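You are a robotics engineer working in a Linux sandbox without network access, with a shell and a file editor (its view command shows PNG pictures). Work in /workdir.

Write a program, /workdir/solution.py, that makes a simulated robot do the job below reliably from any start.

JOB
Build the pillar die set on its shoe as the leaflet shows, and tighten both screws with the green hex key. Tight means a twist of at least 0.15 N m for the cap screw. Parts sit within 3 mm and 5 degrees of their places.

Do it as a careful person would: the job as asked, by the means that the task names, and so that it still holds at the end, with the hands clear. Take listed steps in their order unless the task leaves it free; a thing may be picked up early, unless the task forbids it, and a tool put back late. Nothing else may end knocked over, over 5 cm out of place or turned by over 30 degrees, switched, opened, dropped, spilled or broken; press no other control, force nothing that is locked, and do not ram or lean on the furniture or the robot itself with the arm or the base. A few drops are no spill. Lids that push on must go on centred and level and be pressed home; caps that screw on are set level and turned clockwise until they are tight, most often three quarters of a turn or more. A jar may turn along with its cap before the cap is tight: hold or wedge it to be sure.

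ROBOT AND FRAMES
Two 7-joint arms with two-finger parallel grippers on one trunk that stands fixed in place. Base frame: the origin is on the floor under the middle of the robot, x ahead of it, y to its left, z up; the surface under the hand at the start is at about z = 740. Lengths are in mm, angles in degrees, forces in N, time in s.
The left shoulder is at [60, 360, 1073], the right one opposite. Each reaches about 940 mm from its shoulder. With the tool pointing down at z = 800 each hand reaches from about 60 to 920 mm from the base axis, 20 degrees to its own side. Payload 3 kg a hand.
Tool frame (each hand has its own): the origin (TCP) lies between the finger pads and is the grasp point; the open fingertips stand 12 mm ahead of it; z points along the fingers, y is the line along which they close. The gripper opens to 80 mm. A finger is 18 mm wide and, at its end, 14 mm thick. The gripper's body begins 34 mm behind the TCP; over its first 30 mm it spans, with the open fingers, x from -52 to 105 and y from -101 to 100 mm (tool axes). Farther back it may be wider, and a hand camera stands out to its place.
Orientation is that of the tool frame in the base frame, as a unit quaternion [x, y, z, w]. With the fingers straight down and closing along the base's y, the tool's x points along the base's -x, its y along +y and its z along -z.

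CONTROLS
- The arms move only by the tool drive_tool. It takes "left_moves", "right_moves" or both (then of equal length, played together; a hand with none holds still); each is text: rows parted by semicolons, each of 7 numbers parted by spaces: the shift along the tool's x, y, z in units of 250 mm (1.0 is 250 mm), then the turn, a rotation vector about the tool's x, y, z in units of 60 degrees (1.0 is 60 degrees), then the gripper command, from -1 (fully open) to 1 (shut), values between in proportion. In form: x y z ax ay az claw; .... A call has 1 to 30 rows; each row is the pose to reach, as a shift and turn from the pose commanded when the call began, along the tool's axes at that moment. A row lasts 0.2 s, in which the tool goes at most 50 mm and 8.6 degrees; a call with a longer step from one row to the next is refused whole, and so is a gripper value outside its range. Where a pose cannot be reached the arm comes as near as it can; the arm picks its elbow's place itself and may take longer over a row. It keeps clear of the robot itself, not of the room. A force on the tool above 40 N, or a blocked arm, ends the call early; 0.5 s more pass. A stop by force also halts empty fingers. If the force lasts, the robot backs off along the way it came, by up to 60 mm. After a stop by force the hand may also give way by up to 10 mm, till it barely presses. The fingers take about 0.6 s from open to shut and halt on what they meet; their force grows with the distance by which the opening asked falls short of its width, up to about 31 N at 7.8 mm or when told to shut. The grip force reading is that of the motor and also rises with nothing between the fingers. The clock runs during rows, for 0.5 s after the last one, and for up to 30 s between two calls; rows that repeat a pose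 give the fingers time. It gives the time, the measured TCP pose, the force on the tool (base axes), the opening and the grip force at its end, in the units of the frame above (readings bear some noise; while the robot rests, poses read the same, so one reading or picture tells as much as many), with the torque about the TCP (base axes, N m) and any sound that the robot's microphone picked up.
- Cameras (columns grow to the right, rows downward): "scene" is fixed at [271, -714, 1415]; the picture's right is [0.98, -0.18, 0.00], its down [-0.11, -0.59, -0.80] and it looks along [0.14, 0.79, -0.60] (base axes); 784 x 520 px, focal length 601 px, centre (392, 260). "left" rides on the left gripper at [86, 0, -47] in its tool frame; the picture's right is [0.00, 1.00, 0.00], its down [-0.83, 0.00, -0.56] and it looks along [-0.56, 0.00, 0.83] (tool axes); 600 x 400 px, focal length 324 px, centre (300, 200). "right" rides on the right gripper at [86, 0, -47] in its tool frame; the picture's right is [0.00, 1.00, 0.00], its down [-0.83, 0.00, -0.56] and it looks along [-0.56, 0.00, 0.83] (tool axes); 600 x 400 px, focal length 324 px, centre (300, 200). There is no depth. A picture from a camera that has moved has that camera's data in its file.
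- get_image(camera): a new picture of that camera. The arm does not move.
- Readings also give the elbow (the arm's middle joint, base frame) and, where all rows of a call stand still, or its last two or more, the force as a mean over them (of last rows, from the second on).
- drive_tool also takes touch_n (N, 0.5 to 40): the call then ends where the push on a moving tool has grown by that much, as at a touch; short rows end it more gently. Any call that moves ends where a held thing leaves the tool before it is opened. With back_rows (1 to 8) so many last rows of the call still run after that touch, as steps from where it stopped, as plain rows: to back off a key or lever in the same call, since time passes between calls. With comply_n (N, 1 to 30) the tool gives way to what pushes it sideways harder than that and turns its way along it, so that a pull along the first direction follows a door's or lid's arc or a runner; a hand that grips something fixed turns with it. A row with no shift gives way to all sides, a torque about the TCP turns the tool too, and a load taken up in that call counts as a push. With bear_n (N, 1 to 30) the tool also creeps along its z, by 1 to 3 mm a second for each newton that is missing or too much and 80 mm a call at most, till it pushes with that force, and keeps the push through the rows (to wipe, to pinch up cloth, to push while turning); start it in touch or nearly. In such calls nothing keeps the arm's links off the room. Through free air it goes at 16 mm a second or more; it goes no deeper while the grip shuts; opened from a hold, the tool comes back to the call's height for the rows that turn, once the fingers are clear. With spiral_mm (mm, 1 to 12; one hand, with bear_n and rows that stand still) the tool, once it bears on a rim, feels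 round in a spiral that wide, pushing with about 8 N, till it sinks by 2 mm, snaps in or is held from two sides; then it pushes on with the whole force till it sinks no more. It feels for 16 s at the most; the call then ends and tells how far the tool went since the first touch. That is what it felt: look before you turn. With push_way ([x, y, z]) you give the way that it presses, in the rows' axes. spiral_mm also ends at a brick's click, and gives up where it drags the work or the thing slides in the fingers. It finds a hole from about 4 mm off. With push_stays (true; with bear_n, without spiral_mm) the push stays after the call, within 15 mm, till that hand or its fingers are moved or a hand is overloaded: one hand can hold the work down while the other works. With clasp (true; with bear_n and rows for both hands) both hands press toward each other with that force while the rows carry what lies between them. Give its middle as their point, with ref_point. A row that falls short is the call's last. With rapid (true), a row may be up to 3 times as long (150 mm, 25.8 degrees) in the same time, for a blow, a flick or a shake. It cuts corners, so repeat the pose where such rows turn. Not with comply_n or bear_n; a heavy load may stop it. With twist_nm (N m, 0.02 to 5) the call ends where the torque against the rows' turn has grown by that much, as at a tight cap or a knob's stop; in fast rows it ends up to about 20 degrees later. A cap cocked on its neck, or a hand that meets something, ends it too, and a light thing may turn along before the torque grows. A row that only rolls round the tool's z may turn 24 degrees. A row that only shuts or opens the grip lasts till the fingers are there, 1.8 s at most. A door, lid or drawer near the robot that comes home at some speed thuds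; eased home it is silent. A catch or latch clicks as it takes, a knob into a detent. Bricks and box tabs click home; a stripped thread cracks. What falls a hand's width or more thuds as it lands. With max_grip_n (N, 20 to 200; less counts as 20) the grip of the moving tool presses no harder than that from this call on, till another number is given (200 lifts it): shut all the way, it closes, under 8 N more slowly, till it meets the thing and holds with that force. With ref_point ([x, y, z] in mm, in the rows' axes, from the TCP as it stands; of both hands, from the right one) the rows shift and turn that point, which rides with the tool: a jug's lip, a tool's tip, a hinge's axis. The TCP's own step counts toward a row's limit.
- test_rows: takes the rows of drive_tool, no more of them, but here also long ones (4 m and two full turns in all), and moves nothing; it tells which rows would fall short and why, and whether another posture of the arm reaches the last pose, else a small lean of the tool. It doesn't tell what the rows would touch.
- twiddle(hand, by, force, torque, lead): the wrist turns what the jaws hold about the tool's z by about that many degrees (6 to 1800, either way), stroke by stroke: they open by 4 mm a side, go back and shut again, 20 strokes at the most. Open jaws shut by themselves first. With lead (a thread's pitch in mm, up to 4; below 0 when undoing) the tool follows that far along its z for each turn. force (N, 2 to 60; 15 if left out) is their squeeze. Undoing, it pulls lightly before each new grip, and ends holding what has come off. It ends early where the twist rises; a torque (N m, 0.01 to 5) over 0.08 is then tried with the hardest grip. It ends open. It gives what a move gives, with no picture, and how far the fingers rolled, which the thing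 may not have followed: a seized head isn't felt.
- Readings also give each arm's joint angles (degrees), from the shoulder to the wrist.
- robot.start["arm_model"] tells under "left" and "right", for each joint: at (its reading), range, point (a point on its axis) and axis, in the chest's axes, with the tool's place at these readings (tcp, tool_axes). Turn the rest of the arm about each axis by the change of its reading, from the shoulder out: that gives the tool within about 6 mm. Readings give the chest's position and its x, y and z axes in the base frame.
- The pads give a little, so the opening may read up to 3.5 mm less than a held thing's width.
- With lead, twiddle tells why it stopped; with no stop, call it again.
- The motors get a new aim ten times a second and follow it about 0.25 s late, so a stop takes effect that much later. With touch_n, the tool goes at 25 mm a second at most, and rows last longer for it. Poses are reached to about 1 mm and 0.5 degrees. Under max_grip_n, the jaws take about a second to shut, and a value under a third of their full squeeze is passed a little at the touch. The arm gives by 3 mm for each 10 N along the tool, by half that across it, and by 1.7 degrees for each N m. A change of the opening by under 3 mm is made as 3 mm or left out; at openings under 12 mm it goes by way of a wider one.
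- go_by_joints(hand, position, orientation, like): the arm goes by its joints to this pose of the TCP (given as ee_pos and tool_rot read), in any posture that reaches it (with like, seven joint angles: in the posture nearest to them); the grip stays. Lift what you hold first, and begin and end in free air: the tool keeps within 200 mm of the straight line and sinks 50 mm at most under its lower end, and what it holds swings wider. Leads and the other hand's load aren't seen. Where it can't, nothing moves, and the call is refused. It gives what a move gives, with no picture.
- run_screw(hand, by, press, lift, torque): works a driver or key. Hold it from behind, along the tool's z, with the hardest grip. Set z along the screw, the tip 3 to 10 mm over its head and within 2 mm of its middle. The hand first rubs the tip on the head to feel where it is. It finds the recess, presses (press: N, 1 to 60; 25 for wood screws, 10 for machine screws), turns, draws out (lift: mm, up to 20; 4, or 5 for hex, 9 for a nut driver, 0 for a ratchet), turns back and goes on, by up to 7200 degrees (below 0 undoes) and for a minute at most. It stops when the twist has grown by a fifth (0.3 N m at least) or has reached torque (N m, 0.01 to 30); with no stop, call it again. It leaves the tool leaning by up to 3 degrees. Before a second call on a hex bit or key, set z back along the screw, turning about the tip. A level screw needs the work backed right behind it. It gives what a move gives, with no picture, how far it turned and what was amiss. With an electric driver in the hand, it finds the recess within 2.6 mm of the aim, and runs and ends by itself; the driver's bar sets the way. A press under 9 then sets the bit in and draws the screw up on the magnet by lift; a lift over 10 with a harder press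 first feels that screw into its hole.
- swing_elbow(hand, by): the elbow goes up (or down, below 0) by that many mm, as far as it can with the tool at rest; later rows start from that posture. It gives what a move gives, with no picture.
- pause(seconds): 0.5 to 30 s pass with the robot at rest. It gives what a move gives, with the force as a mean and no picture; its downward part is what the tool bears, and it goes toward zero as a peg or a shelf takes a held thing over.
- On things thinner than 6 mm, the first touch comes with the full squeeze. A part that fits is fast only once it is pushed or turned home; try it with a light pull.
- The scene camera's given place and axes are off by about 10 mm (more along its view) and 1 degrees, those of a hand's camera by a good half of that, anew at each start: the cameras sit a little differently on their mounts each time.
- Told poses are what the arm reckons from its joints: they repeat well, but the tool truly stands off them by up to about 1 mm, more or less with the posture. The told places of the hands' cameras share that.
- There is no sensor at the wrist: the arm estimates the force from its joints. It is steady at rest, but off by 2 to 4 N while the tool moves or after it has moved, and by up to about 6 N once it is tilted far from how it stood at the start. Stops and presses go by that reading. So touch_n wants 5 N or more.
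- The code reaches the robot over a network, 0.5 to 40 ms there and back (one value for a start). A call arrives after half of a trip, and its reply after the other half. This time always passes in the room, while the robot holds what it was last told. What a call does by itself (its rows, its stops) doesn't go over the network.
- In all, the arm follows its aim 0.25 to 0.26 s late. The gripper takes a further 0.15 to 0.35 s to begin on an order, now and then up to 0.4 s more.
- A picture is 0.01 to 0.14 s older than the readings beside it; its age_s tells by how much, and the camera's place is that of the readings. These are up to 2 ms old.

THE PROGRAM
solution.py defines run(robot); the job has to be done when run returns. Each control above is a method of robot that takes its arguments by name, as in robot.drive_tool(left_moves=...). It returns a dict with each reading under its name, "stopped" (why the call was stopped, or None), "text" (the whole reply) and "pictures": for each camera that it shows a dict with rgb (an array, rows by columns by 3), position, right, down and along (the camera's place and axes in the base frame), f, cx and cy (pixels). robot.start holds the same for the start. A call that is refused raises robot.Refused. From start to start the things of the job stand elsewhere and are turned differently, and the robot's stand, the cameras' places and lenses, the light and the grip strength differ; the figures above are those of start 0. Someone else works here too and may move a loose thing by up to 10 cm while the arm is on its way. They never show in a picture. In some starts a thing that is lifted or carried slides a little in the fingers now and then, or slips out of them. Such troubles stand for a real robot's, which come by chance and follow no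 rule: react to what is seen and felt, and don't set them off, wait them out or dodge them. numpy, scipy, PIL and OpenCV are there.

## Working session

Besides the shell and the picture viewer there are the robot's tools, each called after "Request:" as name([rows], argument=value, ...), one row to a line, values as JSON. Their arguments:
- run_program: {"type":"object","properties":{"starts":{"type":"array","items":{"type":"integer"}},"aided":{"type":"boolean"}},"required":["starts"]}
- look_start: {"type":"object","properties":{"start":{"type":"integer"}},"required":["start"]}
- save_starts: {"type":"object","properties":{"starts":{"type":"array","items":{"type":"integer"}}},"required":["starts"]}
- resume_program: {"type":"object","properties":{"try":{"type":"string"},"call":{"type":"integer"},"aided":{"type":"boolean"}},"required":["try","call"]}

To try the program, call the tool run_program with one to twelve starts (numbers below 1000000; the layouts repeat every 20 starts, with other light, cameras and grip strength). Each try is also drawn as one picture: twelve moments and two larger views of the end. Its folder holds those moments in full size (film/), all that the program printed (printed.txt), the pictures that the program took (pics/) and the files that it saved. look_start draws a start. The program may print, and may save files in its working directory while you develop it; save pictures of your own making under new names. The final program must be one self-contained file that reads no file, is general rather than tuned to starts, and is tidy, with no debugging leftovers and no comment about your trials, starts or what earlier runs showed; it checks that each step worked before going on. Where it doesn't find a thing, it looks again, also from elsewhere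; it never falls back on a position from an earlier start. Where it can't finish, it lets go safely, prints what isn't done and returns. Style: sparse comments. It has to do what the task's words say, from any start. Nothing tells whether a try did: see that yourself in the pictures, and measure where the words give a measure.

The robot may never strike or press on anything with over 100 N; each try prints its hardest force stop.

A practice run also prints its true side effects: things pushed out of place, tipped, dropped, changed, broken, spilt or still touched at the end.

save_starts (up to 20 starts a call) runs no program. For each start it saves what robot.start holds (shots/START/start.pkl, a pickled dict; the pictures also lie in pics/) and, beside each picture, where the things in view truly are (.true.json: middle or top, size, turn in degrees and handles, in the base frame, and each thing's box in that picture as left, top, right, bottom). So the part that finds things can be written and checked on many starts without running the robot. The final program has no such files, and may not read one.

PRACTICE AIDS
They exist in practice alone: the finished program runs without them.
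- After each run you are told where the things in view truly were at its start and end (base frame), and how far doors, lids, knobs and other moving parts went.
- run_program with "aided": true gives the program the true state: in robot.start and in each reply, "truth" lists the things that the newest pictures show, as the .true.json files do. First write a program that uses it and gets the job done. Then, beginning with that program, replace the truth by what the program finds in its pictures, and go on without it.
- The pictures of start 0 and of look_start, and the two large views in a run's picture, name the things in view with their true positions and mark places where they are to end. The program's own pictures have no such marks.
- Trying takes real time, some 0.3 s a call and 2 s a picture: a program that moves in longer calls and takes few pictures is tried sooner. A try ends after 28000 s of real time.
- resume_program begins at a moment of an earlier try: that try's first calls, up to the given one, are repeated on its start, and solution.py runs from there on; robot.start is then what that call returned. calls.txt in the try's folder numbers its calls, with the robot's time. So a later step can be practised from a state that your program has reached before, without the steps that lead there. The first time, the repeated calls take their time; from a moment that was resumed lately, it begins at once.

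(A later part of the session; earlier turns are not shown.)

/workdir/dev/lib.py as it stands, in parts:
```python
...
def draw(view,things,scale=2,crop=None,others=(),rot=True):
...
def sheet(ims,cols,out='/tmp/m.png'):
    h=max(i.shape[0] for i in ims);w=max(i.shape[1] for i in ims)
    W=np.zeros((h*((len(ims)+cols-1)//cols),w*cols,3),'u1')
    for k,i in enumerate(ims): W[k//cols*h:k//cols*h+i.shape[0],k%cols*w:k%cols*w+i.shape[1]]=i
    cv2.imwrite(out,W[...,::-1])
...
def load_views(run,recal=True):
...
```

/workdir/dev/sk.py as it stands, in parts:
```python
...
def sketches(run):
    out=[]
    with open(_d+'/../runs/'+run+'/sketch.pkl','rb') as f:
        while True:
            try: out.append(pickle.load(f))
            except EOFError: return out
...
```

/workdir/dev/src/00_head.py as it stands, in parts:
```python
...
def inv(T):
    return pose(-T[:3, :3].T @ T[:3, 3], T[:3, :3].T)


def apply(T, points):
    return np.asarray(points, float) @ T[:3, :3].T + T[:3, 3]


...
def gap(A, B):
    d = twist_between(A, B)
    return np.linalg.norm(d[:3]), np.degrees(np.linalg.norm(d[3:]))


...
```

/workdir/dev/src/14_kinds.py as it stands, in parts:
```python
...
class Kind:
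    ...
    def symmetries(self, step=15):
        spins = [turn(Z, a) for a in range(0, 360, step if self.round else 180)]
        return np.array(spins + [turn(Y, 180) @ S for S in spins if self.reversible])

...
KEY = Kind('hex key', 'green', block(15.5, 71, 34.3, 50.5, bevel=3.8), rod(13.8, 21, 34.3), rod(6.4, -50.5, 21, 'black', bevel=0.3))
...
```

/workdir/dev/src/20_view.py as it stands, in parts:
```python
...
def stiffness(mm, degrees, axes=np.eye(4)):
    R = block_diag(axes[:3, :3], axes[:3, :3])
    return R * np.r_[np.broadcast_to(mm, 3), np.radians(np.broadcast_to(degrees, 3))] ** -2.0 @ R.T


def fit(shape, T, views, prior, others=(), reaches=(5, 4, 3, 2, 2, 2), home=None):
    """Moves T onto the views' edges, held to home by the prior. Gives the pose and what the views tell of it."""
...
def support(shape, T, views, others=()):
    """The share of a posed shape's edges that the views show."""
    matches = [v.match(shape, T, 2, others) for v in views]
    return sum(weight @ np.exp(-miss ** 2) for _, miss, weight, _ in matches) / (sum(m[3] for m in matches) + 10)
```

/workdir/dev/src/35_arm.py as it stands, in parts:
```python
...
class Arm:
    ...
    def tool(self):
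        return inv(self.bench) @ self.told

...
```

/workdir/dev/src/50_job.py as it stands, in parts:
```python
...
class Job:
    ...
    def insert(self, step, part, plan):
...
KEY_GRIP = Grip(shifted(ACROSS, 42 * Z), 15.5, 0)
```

```bash
cd /workdir/dev && export OMP_NUM_THREADS=1 && cat > /tmp/c.py <<'E'
import sys;sys.path.insert(0,'/workdir/dev')
from lib import *
from sk import sketches
vs={v.index:v for v in load_views('014_start0')};sk=sketches('014_start0')
cams,b=sk[0];T=b[0][1];v=vs[cams[0][0]]
rel=v.arm.lens@inv(cams[0][1])@T
print('two-view, relative to the camera',apply(rel,KEY.bottom*Z),rel[:3,3],rel[:3,2]*57.3,'tool-based',apply(inv(v.tool)@T,KEY.bottom*Z))
nom=inv(KEY_GRIP.tool)
nom=min((nom@S for S in KEY.symmetries()),key=lambda A:gap(A,rel)[1])
for i,v in vs.items():
    if v.arm.side=='right' and i>=cams[0][0]:
        T=fit(KEY.shape,v.tool@nom,[v],stiffness([2.5,.8,2.5],[1,5,1],v.tool),[],(6,4,3,2,2))[0];h=inv(v.tool)@T
        print(i,round(support(KEY.shape,T,[v]),2),apply(h,KEY.bottom*Z),h[:3,3],h[:3,2]*57.3)
ims=[]
for i in list(vs)[1:9]:
    v=vs[i]
    if v.arm.side=='right':
        T=fit(KEY.shape,v.tool@nom,[v],stiffness([2.5,.8,2.5],[1,5,1],v.tool),[],(6,4,3,2,2))[0]
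        ims.append(draw(v,[(KEY.shape,T)],2,((300,250),150)))
sheet(ims[:3],3)
E
python3 /tmp/c.py
```

```text
two-view, relative to the camera [-0.35  0.96 92.39] [-0.8   0.39 41.9 ] [ -0.51  -0.65 -57.29] tool-based [-0.54  0.96 92.21]
120 0.6 [-0.1   0.84 91.42] [-0.37  0.54 40.92] [ -0.3   -0.34 -57.3 ]
122 0.7 [ 0.3   0.67 91.42] [ 0.2   0.45 40.92] [ -0.11  -0.25 -57.3 ]
123 0.69 [ 1.9   0.74 91.75] [ 0.98  0.47 41.26] [ -1.05  -0.31 -57.29]
124 0.65 [ 1.88  0.81 91.89] [ 0.57  0.5  41.41] [ -1.48  -0.35 -57.28]
125 0.57 [ 1.87  0.78 91.75] [ 0.97  0.52 41.26] [ -1.02  -0.3  -57.29]
126 0.7 [ 0.89  0.68 91.66] [ 0.09  0.46 41.17] [ -0.91  -0.26 -57.29]
127 0.67 [ 0.74  0.6  91.56] [ 0.35  0.41 41.06] [ -0.45  -0.21 -57.3 ]
128 0.61 [ 0.17  0.54 91.46] [ 0.17  0.41 40.96] [  0.    -0.14 -57.3 ]
129 0.69 [ 1.06  0.59 91.55] [ 0.63  0.38 41.06] [ -0.5   -0.24 -57.3 ]
130 0.72 [ 1.37  0.62 91.64] [ 0.73  0.4  41.14] [ -0.73  -0.24 -57.29]
131 0.57 [ 1.94  0.68 91.6 ] [ 1.22  0.47 41.1 ] [ -0.82  -0.24 -57.29]
132 0.7 [ 1.88  0.62 91.84] [ 0.6   0.43 41.36] [ -1.45  -0.22 -57.28]
133 0.72 [ 0.37  0.49 91.55] [-0.14  0.4  41.05] [ -0.58  -0.11 -57.3 ]
134 0.67 [ 0.63  0.39 91.5 ] [ 0.32  0.32 41.  ] [ -0.36  -0.08 -57.3 ]
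135 0.69 [ 1.47  0.47 91.64] [ 0.8   0.34 41.14] [ -0.77  -0.15 -57.29]
136 0.61 [ 1.57  0.56 91.74] [ 0.59  0.41 41.25] [ -1.11  -0.17 -57.29]
137 0.61 [ 1.74  0.01 91.64] [ 1.07  0.15 41.15] [ -0.76   0.15 -57.29]
138 0.66 [-0.04 -0.08 91.44] [ 0.12  0.14 40.94] [  0.18   0.25 -57.3 ]
139 0.65 [ 2.6   0.02 91.88] [ 1.45  0.1  41.39] [ -1.3    0.09 -57.29]
```

View /tmp/m.png

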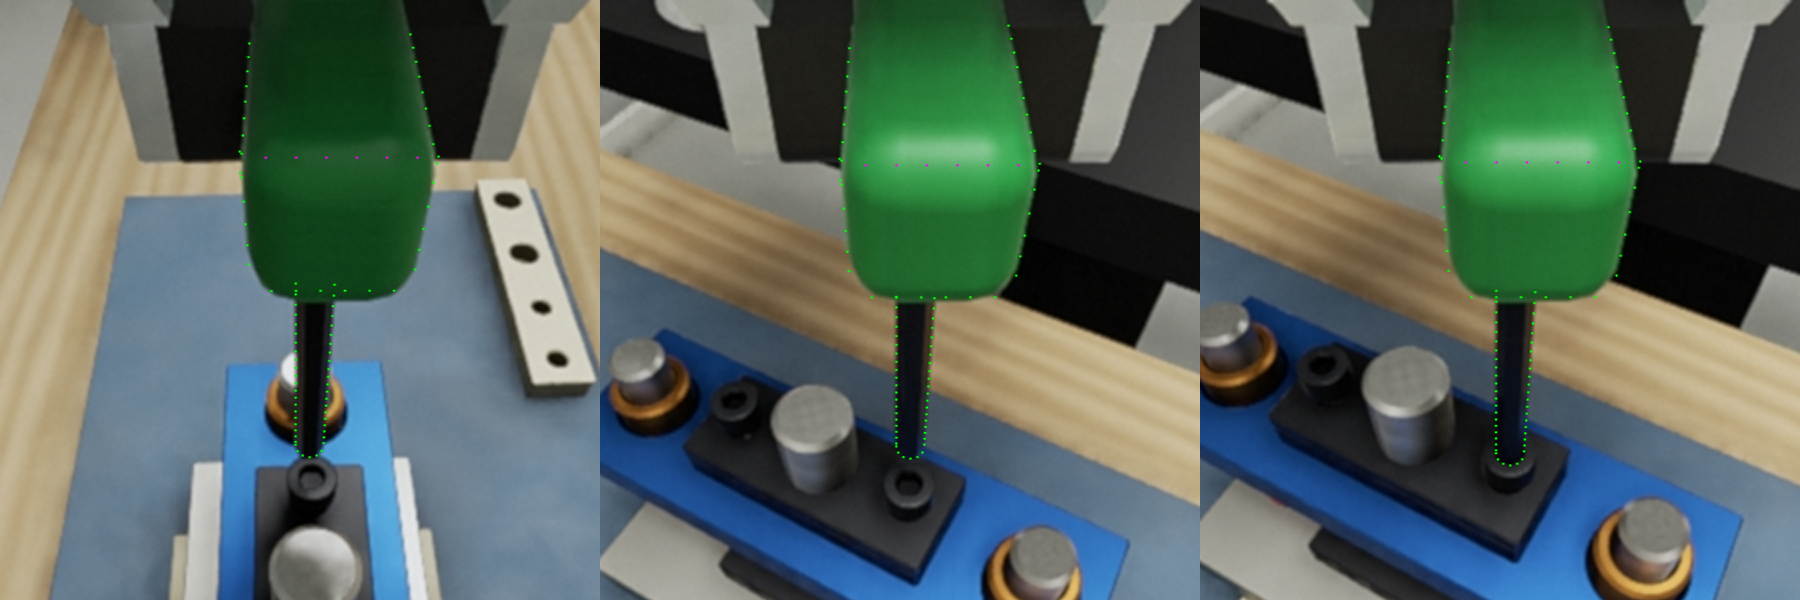

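```bash
cd /workdir/dev && export OMP_NUM_THREADS=1 && sed -n '/c67 gripped/,/c100 confirm/p' ../runs/013_start33/log.txt | grep -vE 'picture|travel' | sed -E 's/array//g; s/ +/ /g' | cut -c1-170; R=45 N=450 C=4 python3 sk.py 013_start33 0 1
```

```text
 148.8 c67 gripped dowel want 10 got 9.3 off [-0.17 -0.26 0.08]
 153.5 c68 right t 110.0 at [101.32 142.62 51.21] F [ 0.1 1.7 -0.7] w 9.3 q [ 26. 35. 10. 112. -10. 33. -77.] 
 155.1 c69 right t 111.0 at [101.2 142.54 80.41] F [-0.9 1.3 -0.8] w 9.3 q [ 26. 32. 10. 113. -9. 36. -78.] 
 161.4 c70 right t 114.5 at [-24.89 26.43 80.28] F [-0.3 0.5 -1.2] w 9.3 q [ 19. 11. 14. 148. -7. 22. 38.] 
 163.3 c71 right t 115.4 at [-25.58 27.32 70.98] F [-2.1 0.8 0.3] w 9.3 q [ 19. 13. 13. 148. -8. 20. 40.] 
 164.7 c72 right t 116.4 at [-25.58 27.22 71.08] F [-2.2 0.8 0.3] w 9.3 q [ 19. 13. 13. 148. -8. 20. 40.] 
 171.5 c74 left t 119.9 at [ 68.19 26.46 154.86] F [ 0.8 -0.8 0. ] w 80.1 q [ 9. 62. 51. 67. -17. 92. -127.] 
 173.3 c75 left t 121.1 at [ 66.93 27.05 116.96] F [ 1.5 -0.5 -0.2] w 80.1 q [ 9. 65. 50. 68. -18. 89. -127.] 
 175.4 c76 left t 122.1 at [ 67.03 27.05 117.16] F [ 1.5 -0.6 -0.1] w 80.1 q [ 9. 64. 50. 68. -18. 89. -127.] 
 177.1 c77 in hand 0.59 [-0.89 -0.26 -0.94 -0.2 1.77 0. ]
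 178.0 c77 adjust cams [(20, ([-0.11, 0.41, -0.48, 0.05, -0.05, 0.03])), (21, ([ 0.29, 0.34, -0.54, 0. , 0.14, -0.02]))]
 178.0 c77 refit []
 178.0 c77 gauged [0.63, 0.55] [-1.98 0.14 -0.71 -0.54 6.38 0.04]
 181.0 c78 right t 124.3 at [-27.57 27.31 57.08] F [-1.1 0.1 0.6] w 9.3 q [ 28. 15. 4. 149. -22. 12. 53.] 
 182.4 c79 right t 125.3 at [-27.47 27.31 57.18] F [-1.1 0.3 0.7] w 9.3 q [ 28. 15. 4. 149. -22. 12. 53.] 
 184.7 c81 left t 126.3 at [ 67.13 27.05 117.16] F [ 1.7 -0.6 0.2] w 80.1 q [ 9. 64. 50. 68. -18. 89. -127.] 
 185.5 c82 in hand 0.51 [ 2.51 -0.32 -0.36 0.6 -5.2 -0. ]
 186.4 c82 adjust cams [(22, ([-0.18, -0.01, -0.56, 0.11, -0.05, 0.02])), (23, ([ 0.18, 0.32, -0.54, 0. , 0.12, -0.03]))]
 186.4 c82 refit []
 186.4 c82 gauged [0.54, 0.46] [ 3.61 -0.17 -0.03 0.55 -7.85 0.01]
 189.3 c83 right t 128.4 at [-24.46 27.31 53.18] F [-0.4 0.8 -0.5] w 9.3 q [ 18. 16. 13. 146. -9. 19. 40.] 
 194.6 c84 right t 129.7 at [-24.06 27.41 48.78] F [0.3 0.3 2. ] w 9.3 q [ 19. 17. 13. 146. -10. 19. 40.] stopped in row 4 (right hand): the force on the tool changed by 
 194.6 c84 lowered dowel on the left to 43.0 aim 29.7 F [0.3 0.3 2. ] True off [-0.61 0.37]
 198.1 c85 right t 130.8 at [-22.97 27.01 57.18] F [0.5 0.2 1. ] w 9.3 q [ 17. 16. 14. 146. -8. 21. 38.] 
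 199.4 c86 right t 131.8 at [-23.07 27.01 57.18] F [0.4 0.3 1.1] w 9.3 q [ 17. 16. 14. 146. -8. 21. 38.] 
 201.7 c88 left t 132.9 at [ 67.23 26.95 116.96] F [ 1.3 -0.7 0. ] w 80.1 q [ 9. 65. 50. 68. -18. 89. -127.] 
 202.7 c89 in hand 0.6 [-1.99 -0.27 -0.42 -0.38 3.43 0.01]
 202.8 c89 adjust cams [(24, ([-0.04, 0.14, -0.44, 0.05, 0.02, 0. ])), (25, ([ 0.22, 0.35, -0.37, 0.01, 0.11, -0.02]))]
 202.8 c89 refit []
 202.8 c89 gauged [0.56, 0.61] [-1.74 -0.05 -0.31 -0.54 3.86 0.01]
 204.9 c90 right t 134.2 at [-25.16 26.61 53.18] F [-0.4 1.9 -1.9] w 9.3 q [ 22. 16. 10. 148. -14. 16. 45.] 
 210.7 c91 right t 135.6 at [-25.76 27.01 48.38] F [-0.3 -0.5 -0.8] w 9.3 q [ 23. 17. 9. 148. -16. 15. 46.] stopped in row 4 (right hand): the force on the tool changed b
 210.7 c91 lowered dowel on the left to 42.9 aim 30.2 F [-0.3 -0.5 -0.8] True off [-0.19 -0.13]
 253.3 c92 right t 142.3 at [-25.95 25.9 36.48] F [-0.7 -1.3 -0.7] w 9.3 q [ 23. 19. 8. 148. -17. 12. 46.] stopped in row 2 (right hand): it sank and bears again, or is h
 253.3 c92 spiralled to 31.0 the right tool went since the first touch: [0.0, -1.2, 0.0] stopped in row 2 (right hand): it sank and bears again, or is held from two sides
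 257.1 c93 right t 143.4 at [-25.85 25.9 36.48] F [-0.3 -1.3 -0.6] w 24.3 q [ 23. 19. 8. 148. -17. 12. 46.] 
 258.9 c94 right t 144.4 at [-25.85 25.9 36.48] F [-0.5 -1.6 -0.8] w 24.3 q [ 23. 19. 8. 148. -17. 12. 46.] 
 260.5 c95 right t 146.0 at [-25.96 26.11 47.98] F [ 0.7 -0.3 -0.7] w 24.3 q [ 22. 17. 9. 148. -16. 14. 45.] 
 261.7 c96 right t 147.1 at [-26.18 25.83 76.88] F [ 0.4 0.5 -0.3] w 24.3 q [ 20. 12. 12. 149. -12. 18. 42.] 
 262.7 c97 right t 148.1 at [-26.18 25.83 76.78] F [ 0.3 0.7 -0.4] w 24.3 q [ 20. 12. 12. 149. -12. 18. 42.] 
 264.6 c99 left t 149.2 at [ 67.23 26.95 116.96] F [ 1.6 -1.1 0.2] w 80.1 q [ 9. 65. 50. 68. -18. 89. -127.] 
 265.6 c100 adjust cams [(26, ([-0.19, 0.46, -0.43, 0.1 , -0. , 0.13])), (27, ([ 0.15, 0.81, -0.4 , 0.01, 0.1 , -0.03]))]
 265.8 c100 adjust cams [(26, ([ 0.05, 0.37, -0.17, -0.06, -0.04, -0.08])), (27, ([ 0.18, 0.22, -0.2 , -0.03, 0.06, 0.02]))]
 265.8 c100 refit []
 265.8 c100 confirm dowel on the left 0.72 [-25.15 27. 30.59] lean [0.42 0.11] yaw 0.0 profile [(26, 0.63), (28, 0.66), (31, 0.72), (33, 0.65), (36, 0.56), (39, 0.54), (4
31 sketches
```

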